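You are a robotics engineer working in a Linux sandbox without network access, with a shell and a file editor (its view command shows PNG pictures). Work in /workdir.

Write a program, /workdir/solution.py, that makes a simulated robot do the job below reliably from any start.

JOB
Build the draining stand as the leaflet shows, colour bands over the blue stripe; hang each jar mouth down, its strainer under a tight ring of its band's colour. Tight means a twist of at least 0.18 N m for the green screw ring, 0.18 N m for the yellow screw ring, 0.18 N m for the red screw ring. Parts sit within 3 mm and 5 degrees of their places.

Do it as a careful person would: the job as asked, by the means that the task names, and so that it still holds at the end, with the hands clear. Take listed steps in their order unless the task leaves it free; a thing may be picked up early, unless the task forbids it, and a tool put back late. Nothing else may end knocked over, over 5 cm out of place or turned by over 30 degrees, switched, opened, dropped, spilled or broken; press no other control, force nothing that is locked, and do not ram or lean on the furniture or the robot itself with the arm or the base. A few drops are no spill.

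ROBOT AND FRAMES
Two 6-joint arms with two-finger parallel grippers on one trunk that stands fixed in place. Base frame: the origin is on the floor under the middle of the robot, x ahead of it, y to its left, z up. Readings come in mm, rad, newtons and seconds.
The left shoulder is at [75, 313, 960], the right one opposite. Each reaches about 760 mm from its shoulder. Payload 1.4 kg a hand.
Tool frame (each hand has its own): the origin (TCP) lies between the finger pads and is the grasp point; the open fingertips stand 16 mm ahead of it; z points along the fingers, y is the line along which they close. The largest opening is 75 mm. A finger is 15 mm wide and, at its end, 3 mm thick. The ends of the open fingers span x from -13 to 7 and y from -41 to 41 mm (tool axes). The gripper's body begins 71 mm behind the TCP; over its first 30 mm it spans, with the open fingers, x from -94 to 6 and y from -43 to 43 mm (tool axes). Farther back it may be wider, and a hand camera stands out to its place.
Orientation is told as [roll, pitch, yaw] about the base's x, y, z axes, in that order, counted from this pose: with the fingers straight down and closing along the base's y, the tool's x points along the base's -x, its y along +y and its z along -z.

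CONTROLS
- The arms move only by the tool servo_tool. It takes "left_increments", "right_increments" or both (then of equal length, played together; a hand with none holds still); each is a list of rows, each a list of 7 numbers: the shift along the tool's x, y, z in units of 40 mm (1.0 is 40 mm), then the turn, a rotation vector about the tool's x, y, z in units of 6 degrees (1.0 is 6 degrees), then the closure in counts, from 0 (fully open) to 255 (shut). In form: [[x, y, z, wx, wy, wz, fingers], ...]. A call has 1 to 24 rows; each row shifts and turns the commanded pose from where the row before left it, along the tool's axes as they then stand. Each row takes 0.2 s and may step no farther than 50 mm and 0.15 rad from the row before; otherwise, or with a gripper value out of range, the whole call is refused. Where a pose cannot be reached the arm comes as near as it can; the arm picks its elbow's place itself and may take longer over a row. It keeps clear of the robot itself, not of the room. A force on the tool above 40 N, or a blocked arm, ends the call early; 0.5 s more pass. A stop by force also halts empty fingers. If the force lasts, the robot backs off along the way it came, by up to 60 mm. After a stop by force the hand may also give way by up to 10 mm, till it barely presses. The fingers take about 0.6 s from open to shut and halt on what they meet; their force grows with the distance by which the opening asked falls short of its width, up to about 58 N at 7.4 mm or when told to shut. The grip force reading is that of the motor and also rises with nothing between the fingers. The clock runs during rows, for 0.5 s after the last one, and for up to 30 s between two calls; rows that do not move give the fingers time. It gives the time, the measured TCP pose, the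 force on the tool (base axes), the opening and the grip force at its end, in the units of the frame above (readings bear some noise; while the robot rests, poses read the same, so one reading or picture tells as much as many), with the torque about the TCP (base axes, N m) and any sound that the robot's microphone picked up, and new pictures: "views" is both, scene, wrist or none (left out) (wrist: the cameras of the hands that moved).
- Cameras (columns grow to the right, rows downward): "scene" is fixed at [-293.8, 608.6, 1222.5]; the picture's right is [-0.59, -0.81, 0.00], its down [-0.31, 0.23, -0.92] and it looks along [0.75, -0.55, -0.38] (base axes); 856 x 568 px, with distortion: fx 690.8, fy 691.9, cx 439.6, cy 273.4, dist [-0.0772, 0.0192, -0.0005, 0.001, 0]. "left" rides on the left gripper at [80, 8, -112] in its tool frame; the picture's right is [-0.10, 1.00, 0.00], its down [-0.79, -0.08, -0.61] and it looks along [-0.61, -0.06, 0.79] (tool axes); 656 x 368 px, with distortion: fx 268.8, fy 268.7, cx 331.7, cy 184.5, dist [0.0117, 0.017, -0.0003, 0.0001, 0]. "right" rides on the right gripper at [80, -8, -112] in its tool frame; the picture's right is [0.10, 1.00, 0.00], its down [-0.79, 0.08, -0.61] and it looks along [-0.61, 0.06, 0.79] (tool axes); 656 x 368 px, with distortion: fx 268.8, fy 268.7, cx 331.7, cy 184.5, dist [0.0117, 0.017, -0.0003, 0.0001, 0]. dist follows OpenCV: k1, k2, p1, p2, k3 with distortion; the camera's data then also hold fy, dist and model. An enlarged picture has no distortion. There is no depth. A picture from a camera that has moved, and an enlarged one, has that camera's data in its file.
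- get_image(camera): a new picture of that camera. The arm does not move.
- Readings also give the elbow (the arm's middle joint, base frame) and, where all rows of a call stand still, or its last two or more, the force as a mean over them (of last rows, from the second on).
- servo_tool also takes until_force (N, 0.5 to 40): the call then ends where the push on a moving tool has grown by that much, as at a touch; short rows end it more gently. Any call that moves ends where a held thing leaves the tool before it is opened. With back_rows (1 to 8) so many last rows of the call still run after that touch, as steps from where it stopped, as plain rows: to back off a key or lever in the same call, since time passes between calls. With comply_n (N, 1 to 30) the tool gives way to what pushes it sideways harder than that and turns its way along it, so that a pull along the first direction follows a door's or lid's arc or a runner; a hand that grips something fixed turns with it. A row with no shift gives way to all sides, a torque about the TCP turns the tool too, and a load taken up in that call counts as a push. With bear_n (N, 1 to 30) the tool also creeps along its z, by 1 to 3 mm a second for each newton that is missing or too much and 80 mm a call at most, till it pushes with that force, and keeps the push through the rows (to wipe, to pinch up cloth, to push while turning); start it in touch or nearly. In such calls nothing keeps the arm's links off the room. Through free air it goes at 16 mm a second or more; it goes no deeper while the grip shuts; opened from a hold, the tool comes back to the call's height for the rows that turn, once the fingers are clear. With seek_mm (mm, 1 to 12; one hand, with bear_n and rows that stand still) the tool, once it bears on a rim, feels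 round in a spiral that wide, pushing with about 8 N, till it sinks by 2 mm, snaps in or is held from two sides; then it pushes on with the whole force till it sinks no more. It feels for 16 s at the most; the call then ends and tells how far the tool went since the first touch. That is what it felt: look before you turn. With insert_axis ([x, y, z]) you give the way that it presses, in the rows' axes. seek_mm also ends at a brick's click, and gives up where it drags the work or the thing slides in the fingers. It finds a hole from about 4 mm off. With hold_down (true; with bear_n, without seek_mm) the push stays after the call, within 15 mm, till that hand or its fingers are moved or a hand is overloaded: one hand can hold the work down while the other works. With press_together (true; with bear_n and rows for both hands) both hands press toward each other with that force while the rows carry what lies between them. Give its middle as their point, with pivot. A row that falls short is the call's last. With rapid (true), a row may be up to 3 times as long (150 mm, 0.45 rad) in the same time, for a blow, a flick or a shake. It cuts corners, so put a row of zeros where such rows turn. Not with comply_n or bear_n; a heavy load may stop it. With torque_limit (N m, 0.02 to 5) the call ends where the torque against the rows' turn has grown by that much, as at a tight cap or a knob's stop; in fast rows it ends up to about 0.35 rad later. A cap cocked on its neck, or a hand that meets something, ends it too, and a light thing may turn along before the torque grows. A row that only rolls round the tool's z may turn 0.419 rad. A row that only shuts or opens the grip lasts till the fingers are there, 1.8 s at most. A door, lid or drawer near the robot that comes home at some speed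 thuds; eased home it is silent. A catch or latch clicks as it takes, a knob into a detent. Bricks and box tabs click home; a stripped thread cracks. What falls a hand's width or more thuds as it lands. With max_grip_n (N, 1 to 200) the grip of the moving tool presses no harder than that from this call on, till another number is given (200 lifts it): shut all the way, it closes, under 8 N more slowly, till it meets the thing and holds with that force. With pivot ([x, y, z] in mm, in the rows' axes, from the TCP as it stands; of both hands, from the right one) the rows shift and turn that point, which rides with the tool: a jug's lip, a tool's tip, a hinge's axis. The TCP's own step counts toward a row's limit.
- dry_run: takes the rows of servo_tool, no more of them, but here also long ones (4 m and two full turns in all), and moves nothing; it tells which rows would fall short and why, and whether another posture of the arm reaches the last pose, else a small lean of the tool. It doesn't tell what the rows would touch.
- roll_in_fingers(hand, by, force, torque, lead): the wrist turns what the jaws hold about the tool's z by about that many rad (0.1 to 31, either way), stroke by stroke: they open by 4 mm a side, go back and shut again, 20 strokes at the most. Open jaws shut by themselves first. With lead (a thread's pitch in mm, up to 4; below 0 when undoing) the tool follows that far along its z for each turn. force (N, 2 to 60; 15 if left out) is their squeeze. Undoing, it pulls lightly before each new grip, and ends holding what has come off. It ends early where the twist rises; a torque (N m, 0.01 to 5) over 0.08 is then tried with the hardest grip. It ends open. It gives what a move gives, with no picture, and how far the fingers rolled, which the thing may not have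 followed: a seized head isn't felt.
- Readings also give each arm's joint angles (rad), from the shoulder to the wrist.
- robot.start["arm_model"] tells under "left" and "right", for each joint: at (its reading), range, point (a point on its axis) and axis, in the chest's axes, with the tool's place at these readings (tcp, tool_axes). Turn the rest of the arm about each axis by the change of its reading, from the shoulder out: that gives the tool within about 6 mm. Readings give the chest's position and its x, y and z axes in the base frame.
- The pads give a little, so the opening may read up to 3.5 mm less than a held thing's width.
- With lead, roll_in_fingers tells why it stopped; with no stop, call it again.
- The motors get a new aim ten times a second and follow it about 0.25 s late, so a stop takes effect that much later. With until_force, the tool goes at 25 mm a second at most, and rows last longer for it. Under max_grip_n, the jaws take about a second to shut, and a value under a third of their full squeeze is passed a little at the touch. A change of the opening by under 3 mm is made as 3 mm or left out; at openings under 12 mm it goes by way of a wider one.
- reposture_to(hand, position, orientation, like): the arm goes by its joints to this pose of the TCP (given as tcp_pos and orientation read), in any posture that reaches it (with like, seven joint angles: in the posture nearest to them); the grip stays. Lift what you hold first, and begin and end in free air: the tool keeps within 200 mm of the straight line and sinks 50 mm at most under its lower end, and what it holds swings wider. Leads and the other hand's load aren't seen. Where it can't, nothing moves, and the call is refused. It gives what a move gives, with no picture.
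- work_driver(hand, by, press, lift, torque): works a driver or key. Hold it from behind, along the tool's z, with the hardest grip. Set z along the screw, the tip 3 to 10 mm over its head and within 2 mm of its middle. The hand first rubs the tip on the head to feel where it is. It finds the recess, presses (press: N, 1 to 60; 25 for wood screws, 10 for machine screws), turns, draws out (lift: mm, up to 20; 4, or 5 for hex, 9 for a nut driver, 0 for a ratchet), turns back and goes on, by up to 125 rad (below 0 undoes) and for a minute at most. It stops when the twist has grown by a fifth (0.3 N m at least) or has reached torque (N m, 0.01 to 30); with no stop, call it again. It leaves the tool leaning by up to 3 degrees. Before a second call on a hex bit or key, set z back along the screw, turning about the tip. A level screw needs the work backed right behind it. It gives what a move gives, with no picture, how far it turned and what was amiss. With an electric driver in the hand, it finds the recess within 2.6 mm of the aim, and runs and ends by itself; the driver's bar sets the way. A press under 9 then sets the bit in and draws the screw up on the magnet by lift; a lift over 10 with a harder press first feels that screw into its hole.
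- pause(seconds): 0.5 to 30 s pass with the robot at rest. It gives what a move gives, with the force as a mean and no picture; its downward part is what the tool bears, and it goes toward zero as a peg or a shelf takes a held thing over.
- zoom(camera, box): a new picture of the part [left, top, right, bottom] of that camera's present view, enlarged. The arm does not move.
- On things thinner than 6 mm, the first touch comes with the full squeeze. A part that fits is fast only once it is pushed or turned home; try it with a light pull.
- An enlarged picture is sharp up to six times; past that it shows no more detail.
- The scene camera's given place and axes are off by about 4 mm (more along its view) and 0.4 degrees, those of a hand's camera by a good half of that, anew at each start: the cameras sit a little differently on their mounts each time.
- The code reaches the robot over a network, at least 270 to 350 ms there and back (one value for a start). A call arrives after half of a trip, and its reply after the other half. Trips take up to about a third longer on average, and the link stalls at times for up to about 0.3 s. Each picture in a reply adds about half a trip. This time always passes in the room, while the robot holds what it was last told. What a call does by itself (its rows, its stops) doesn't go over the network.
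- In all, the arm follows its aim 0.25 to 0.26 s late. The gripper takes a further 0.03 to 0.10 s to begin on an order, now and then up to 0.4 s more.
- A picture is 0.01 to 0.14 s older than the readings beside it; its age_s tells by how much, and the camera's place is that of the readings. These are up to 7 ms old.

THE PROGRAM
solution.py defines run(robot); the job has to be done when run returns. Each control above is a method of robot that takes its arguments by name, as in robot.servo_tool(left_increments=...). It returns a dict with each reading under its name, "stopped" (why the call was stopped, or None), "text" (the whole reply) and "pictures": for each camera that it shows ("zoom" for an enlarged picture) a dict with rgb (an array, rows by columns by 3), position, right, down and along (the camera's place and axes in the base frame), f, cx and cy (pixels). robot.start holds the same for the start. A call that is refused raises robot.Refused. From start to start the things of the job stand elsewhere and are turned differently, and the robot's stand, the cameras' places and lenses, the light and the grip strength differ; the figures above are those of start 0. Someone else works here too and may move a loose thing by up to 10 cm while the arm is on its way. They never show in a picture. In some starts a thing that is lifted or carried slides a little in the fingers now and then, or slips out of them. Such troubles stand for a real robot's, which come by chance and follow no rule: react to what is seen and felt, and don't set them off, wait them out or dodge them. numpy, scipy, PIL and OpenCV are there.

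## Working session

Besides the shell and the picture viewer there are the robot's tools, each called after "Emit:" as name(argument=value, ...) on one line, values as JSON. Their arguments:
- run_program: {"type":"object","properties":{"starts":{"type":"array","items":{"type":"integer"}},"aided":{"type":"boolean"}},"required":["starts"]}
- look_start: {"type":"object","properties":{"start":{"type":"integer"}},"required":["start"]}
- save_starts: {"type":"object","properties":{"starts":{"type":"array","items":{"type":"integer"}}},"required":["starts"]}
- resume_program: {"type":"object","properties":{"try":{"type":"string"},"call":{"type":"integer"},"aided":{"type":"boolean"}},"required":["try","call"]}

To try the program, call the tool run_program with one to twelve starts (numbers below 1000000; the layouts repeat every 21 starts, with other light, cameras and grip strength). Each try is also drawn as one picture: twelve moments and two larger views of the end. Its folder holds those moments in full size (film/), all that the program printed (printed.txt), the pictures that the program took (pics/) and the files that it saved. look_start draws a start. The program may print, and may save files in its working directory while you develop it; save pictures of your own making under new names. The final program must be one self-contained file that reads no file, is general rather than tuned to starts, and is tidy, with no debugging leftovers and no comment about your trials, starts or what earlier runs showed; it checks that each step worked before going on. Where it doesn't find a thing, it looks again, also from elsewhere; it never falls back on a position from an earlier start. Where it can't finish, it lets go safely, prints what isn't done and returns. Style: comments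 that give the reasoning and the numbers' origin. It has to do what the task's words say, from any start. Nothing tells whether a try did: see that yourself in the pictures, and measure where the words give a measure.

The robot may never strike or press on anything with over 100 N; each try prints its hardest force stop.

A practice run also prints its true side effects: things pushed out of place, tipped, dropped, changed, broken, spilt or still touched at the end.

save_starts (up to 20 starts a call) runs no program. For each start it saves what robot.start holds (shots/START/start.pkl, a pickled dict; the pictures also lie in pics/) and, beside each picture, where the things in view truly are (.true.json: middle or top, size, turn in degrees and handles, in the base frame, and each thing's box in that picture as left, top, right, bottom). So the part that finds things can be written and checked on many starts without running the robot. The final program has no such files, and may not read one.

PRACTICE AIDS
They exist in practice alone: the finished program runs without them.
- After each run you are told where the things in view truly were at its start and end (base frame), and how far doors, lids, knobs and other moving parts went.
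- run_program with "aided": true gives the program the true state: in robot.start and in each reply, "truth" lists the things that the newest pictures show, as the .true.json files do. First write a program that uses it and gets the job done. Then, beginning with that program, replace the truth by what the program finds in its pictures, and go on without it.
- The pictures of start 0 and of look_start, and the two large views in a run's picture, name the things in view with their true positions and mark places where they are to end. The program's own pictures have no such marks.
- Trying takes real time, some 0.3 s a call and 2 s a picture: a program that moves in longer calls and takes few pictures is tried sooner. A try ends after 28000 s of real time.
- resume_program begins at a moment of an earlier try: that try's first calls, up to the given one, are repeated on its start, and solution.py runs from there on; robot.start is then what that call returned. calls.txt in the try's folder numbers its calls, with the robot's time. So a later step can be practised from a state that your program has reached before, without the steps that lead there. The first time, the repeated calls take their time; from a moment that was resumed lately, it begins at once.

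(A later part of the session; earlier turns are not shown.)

View /workdir/dev/end038_0.png

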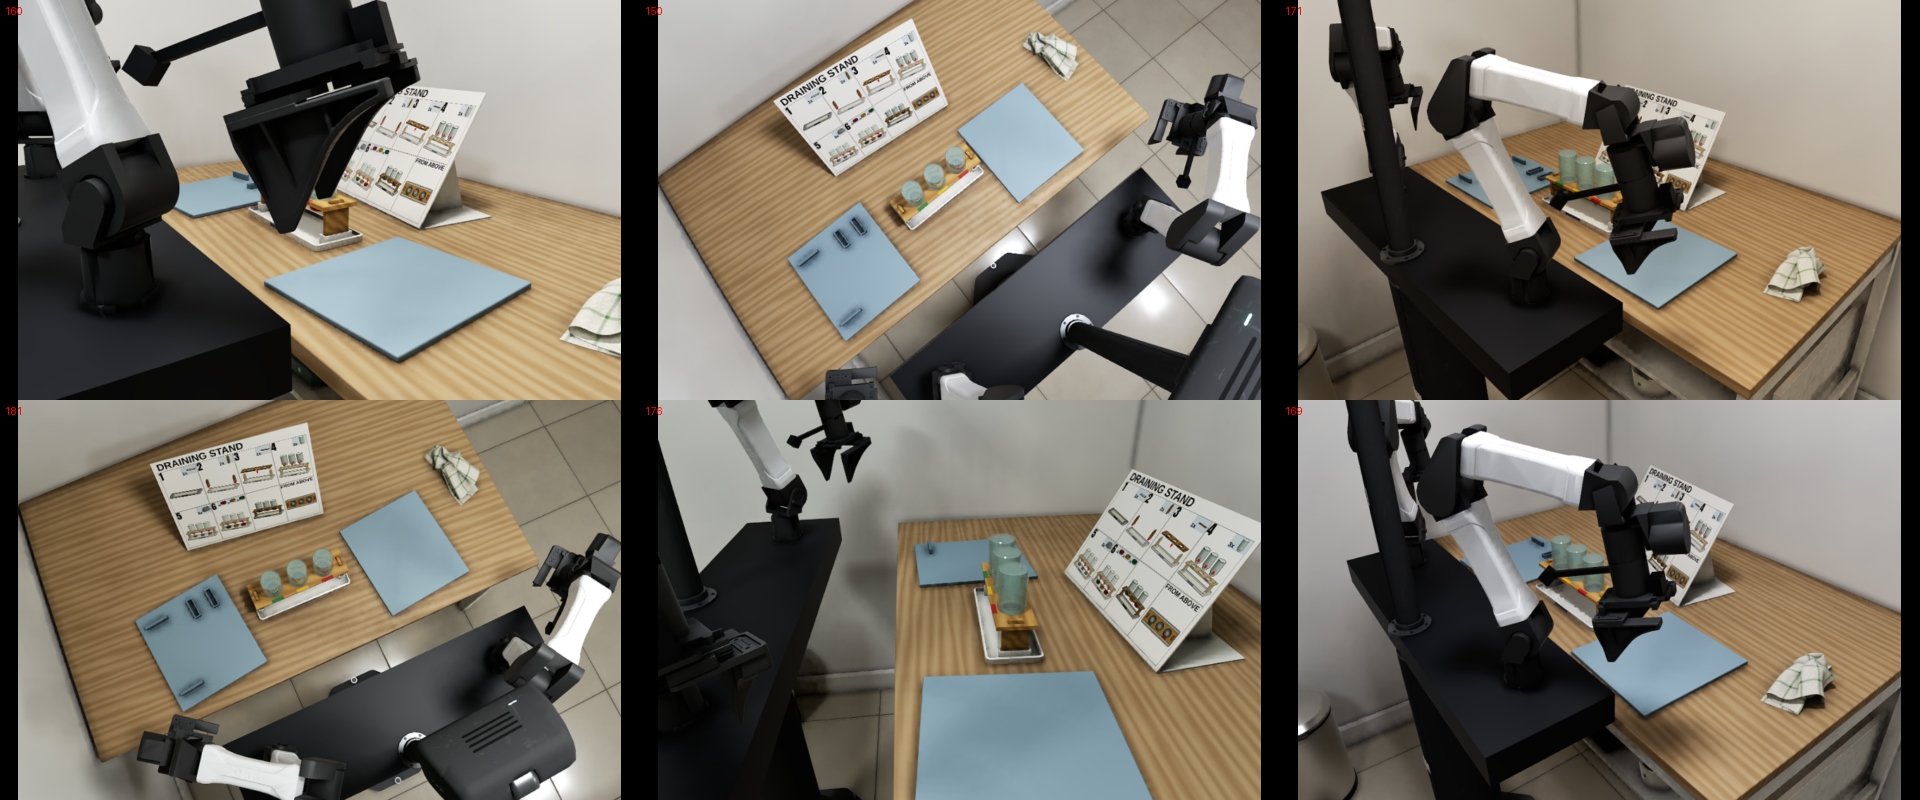

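View /workdir/dev/end038_1.png

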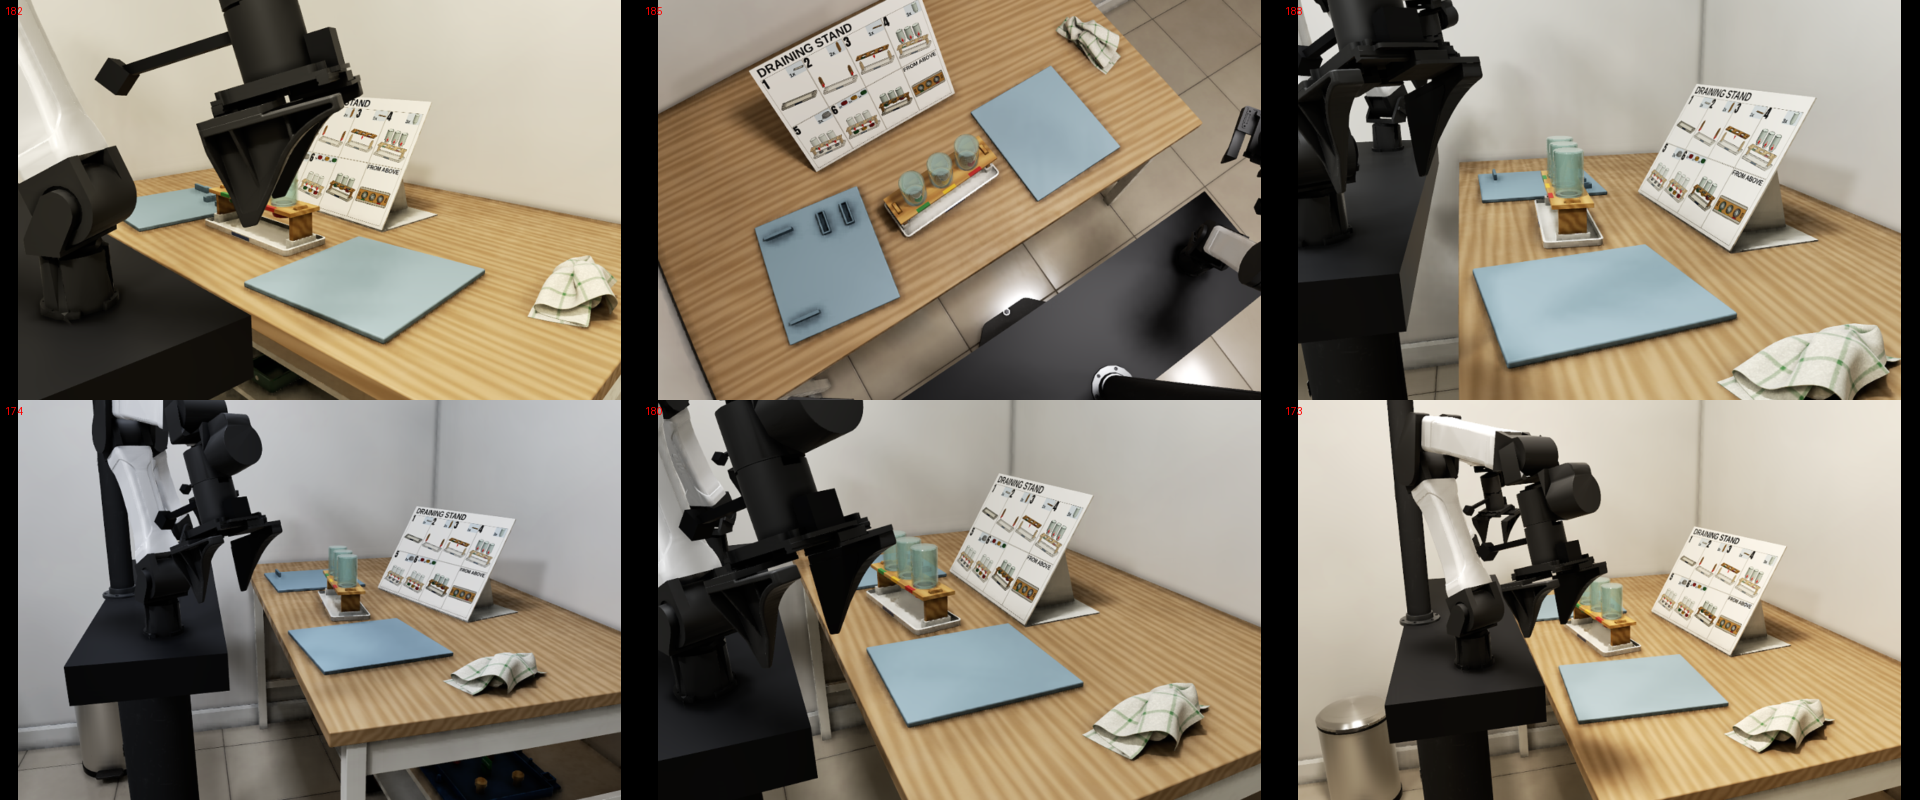

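View /workdir/runs/038_start160/film.png

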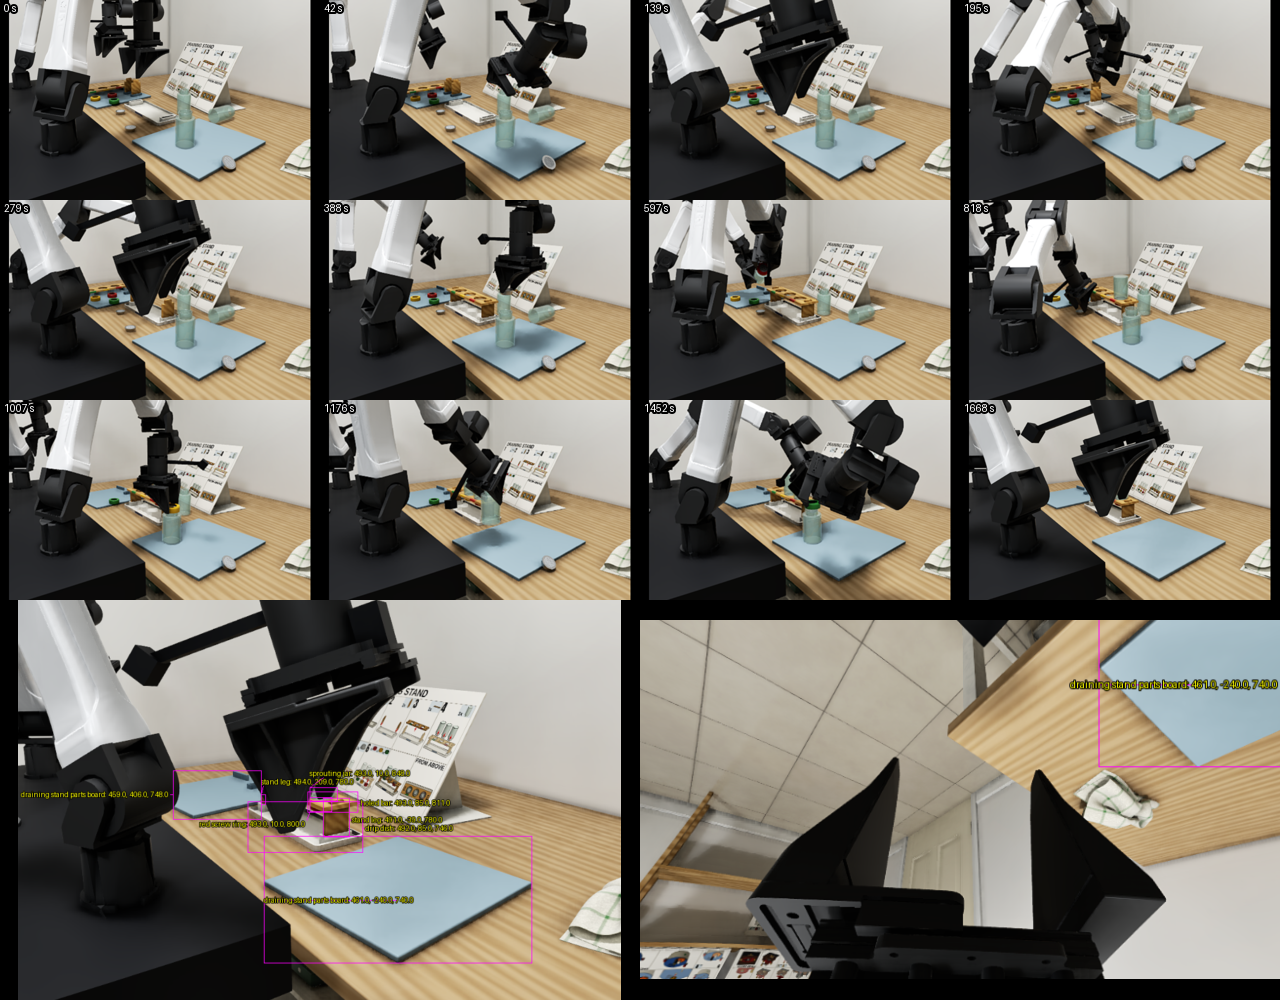

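View /workdir/runs/038_start182/film.png

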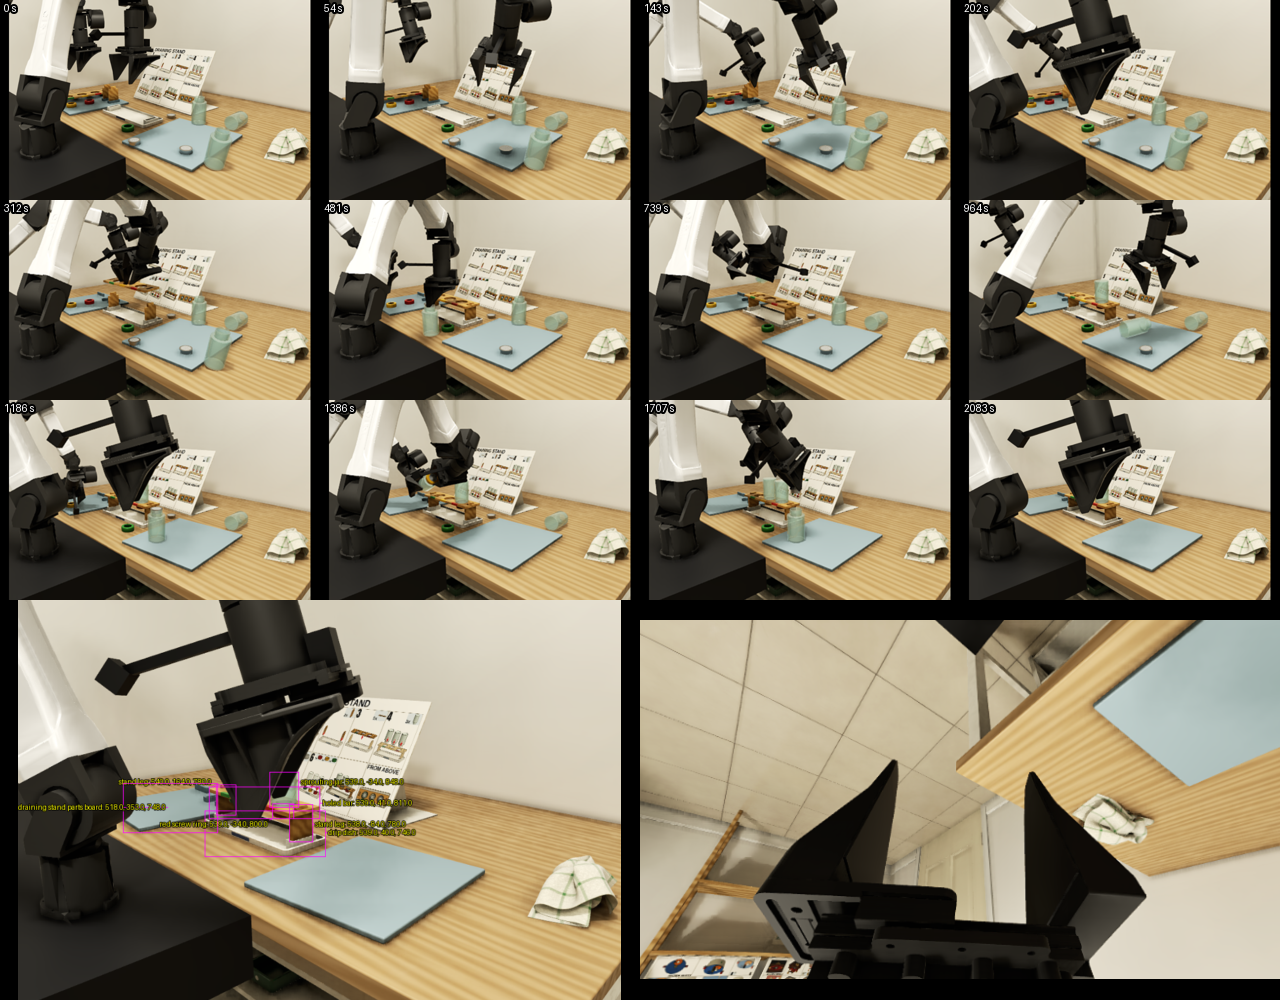

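```bash
cd /workdir; cmp solution.py runs/038_start182/solution.py && echo "identical to the tried program"; grep -nEi "open\(|pickle|np\.load|imread|imwrite|truth|\btrial|earlier run|start [0-9]+|TODO|debug" solution.py | head; grep -nE "^import|^from" solution.py; for d in runs/038_start*; do echo "== $d"; sort $d/printed.txt | uniq -c; done
```

```text
identical to the tried program
1028:        trial, others = self.thing.copy(), [other for other in others if other is not self.thing]
1029:        sweep(trial, [self.view], others, uncertainty)
1030:        self.seen = refine(trial, [self.view], others, uncertainty, [(1, False), (0.6, False)])
1032:        self.pose = inverse(self.view.camera) @ trial.seen_from(self.view)
1805:            trial = Thing(thing.kind, T, thing.colour, thing.holder)
1807:                refine(trial, views, others, 3 * wide, colour_rounds(thing.shape))
1808:            sweep(trial, views, others, share * wide)
1809:            seen = refine(trial, views, others, wide / 2, [(1.5, False)] * 2)
1810:            return agreement(seen) - implausible(trial, others) + bonus, trial
1812:        def unproven(trial):
10:import contextlib
11:import itertools
13:import cv2
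14:import numpy as np
15:from scipy.sparse.csgraph import dijkstra
16:from scipy.spatial import ConvexHull
17:from scipy.spatial.transform import Rotation
== runs/038_start150
      1 The stand is built and all three jars hang in it.
      1 hang_jar: the jar isn't where it was
== runs/038_start160
      1 The stand is built and all three jars hang in it.
== runs/038_start169
      1 The stand is built and all three jars hang in it.
== runs/038_start171
      1 The stand is built and all three jars hang in it.
      1 hang_jar: the jar isn't where it was
== runs/038_start173
      1 The stand is built and all three jars hang in it.
      1 hang_jar: the strainer isn't where it was
== runs/038_start174
      1 The stand is built and all three jars hang in it.
== runs/038_start176
      1 The stand is built and all three jars hang in it.
      1 hang_jar: stopped in row 4 (right hand): the held thing left the tool; the commanded pose is now the measured one
== runs/038_start180
      1 The stand is built and all three jars hang in it.
== runs/038_start181
      1 The stand is built and all three jars hang in it.
== runs/038_start182
      1 The stand is built and all three jars hang in it.
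      1 hang_jar: stopped in row 4 (right hand): the held thing left the tool; the commanded pose is now the measured one
      1 hang_jar: stopped in row 7 (right hand): the held thing left the tool; the commanded pose is now the measured one
      1 hang_jar: the jar has touched down too soon
== runs/038_start185
      1 The stand is built and all three jars hang in it.
      1 hang_jar: stopped in row 8 (right hand): the held thing left the tool; the commanded pose is now the measured one
     12 hang_jar: the jar isn't where it was
== runs/038_start188
      1 The stand is built and all three jars hang in it.
```

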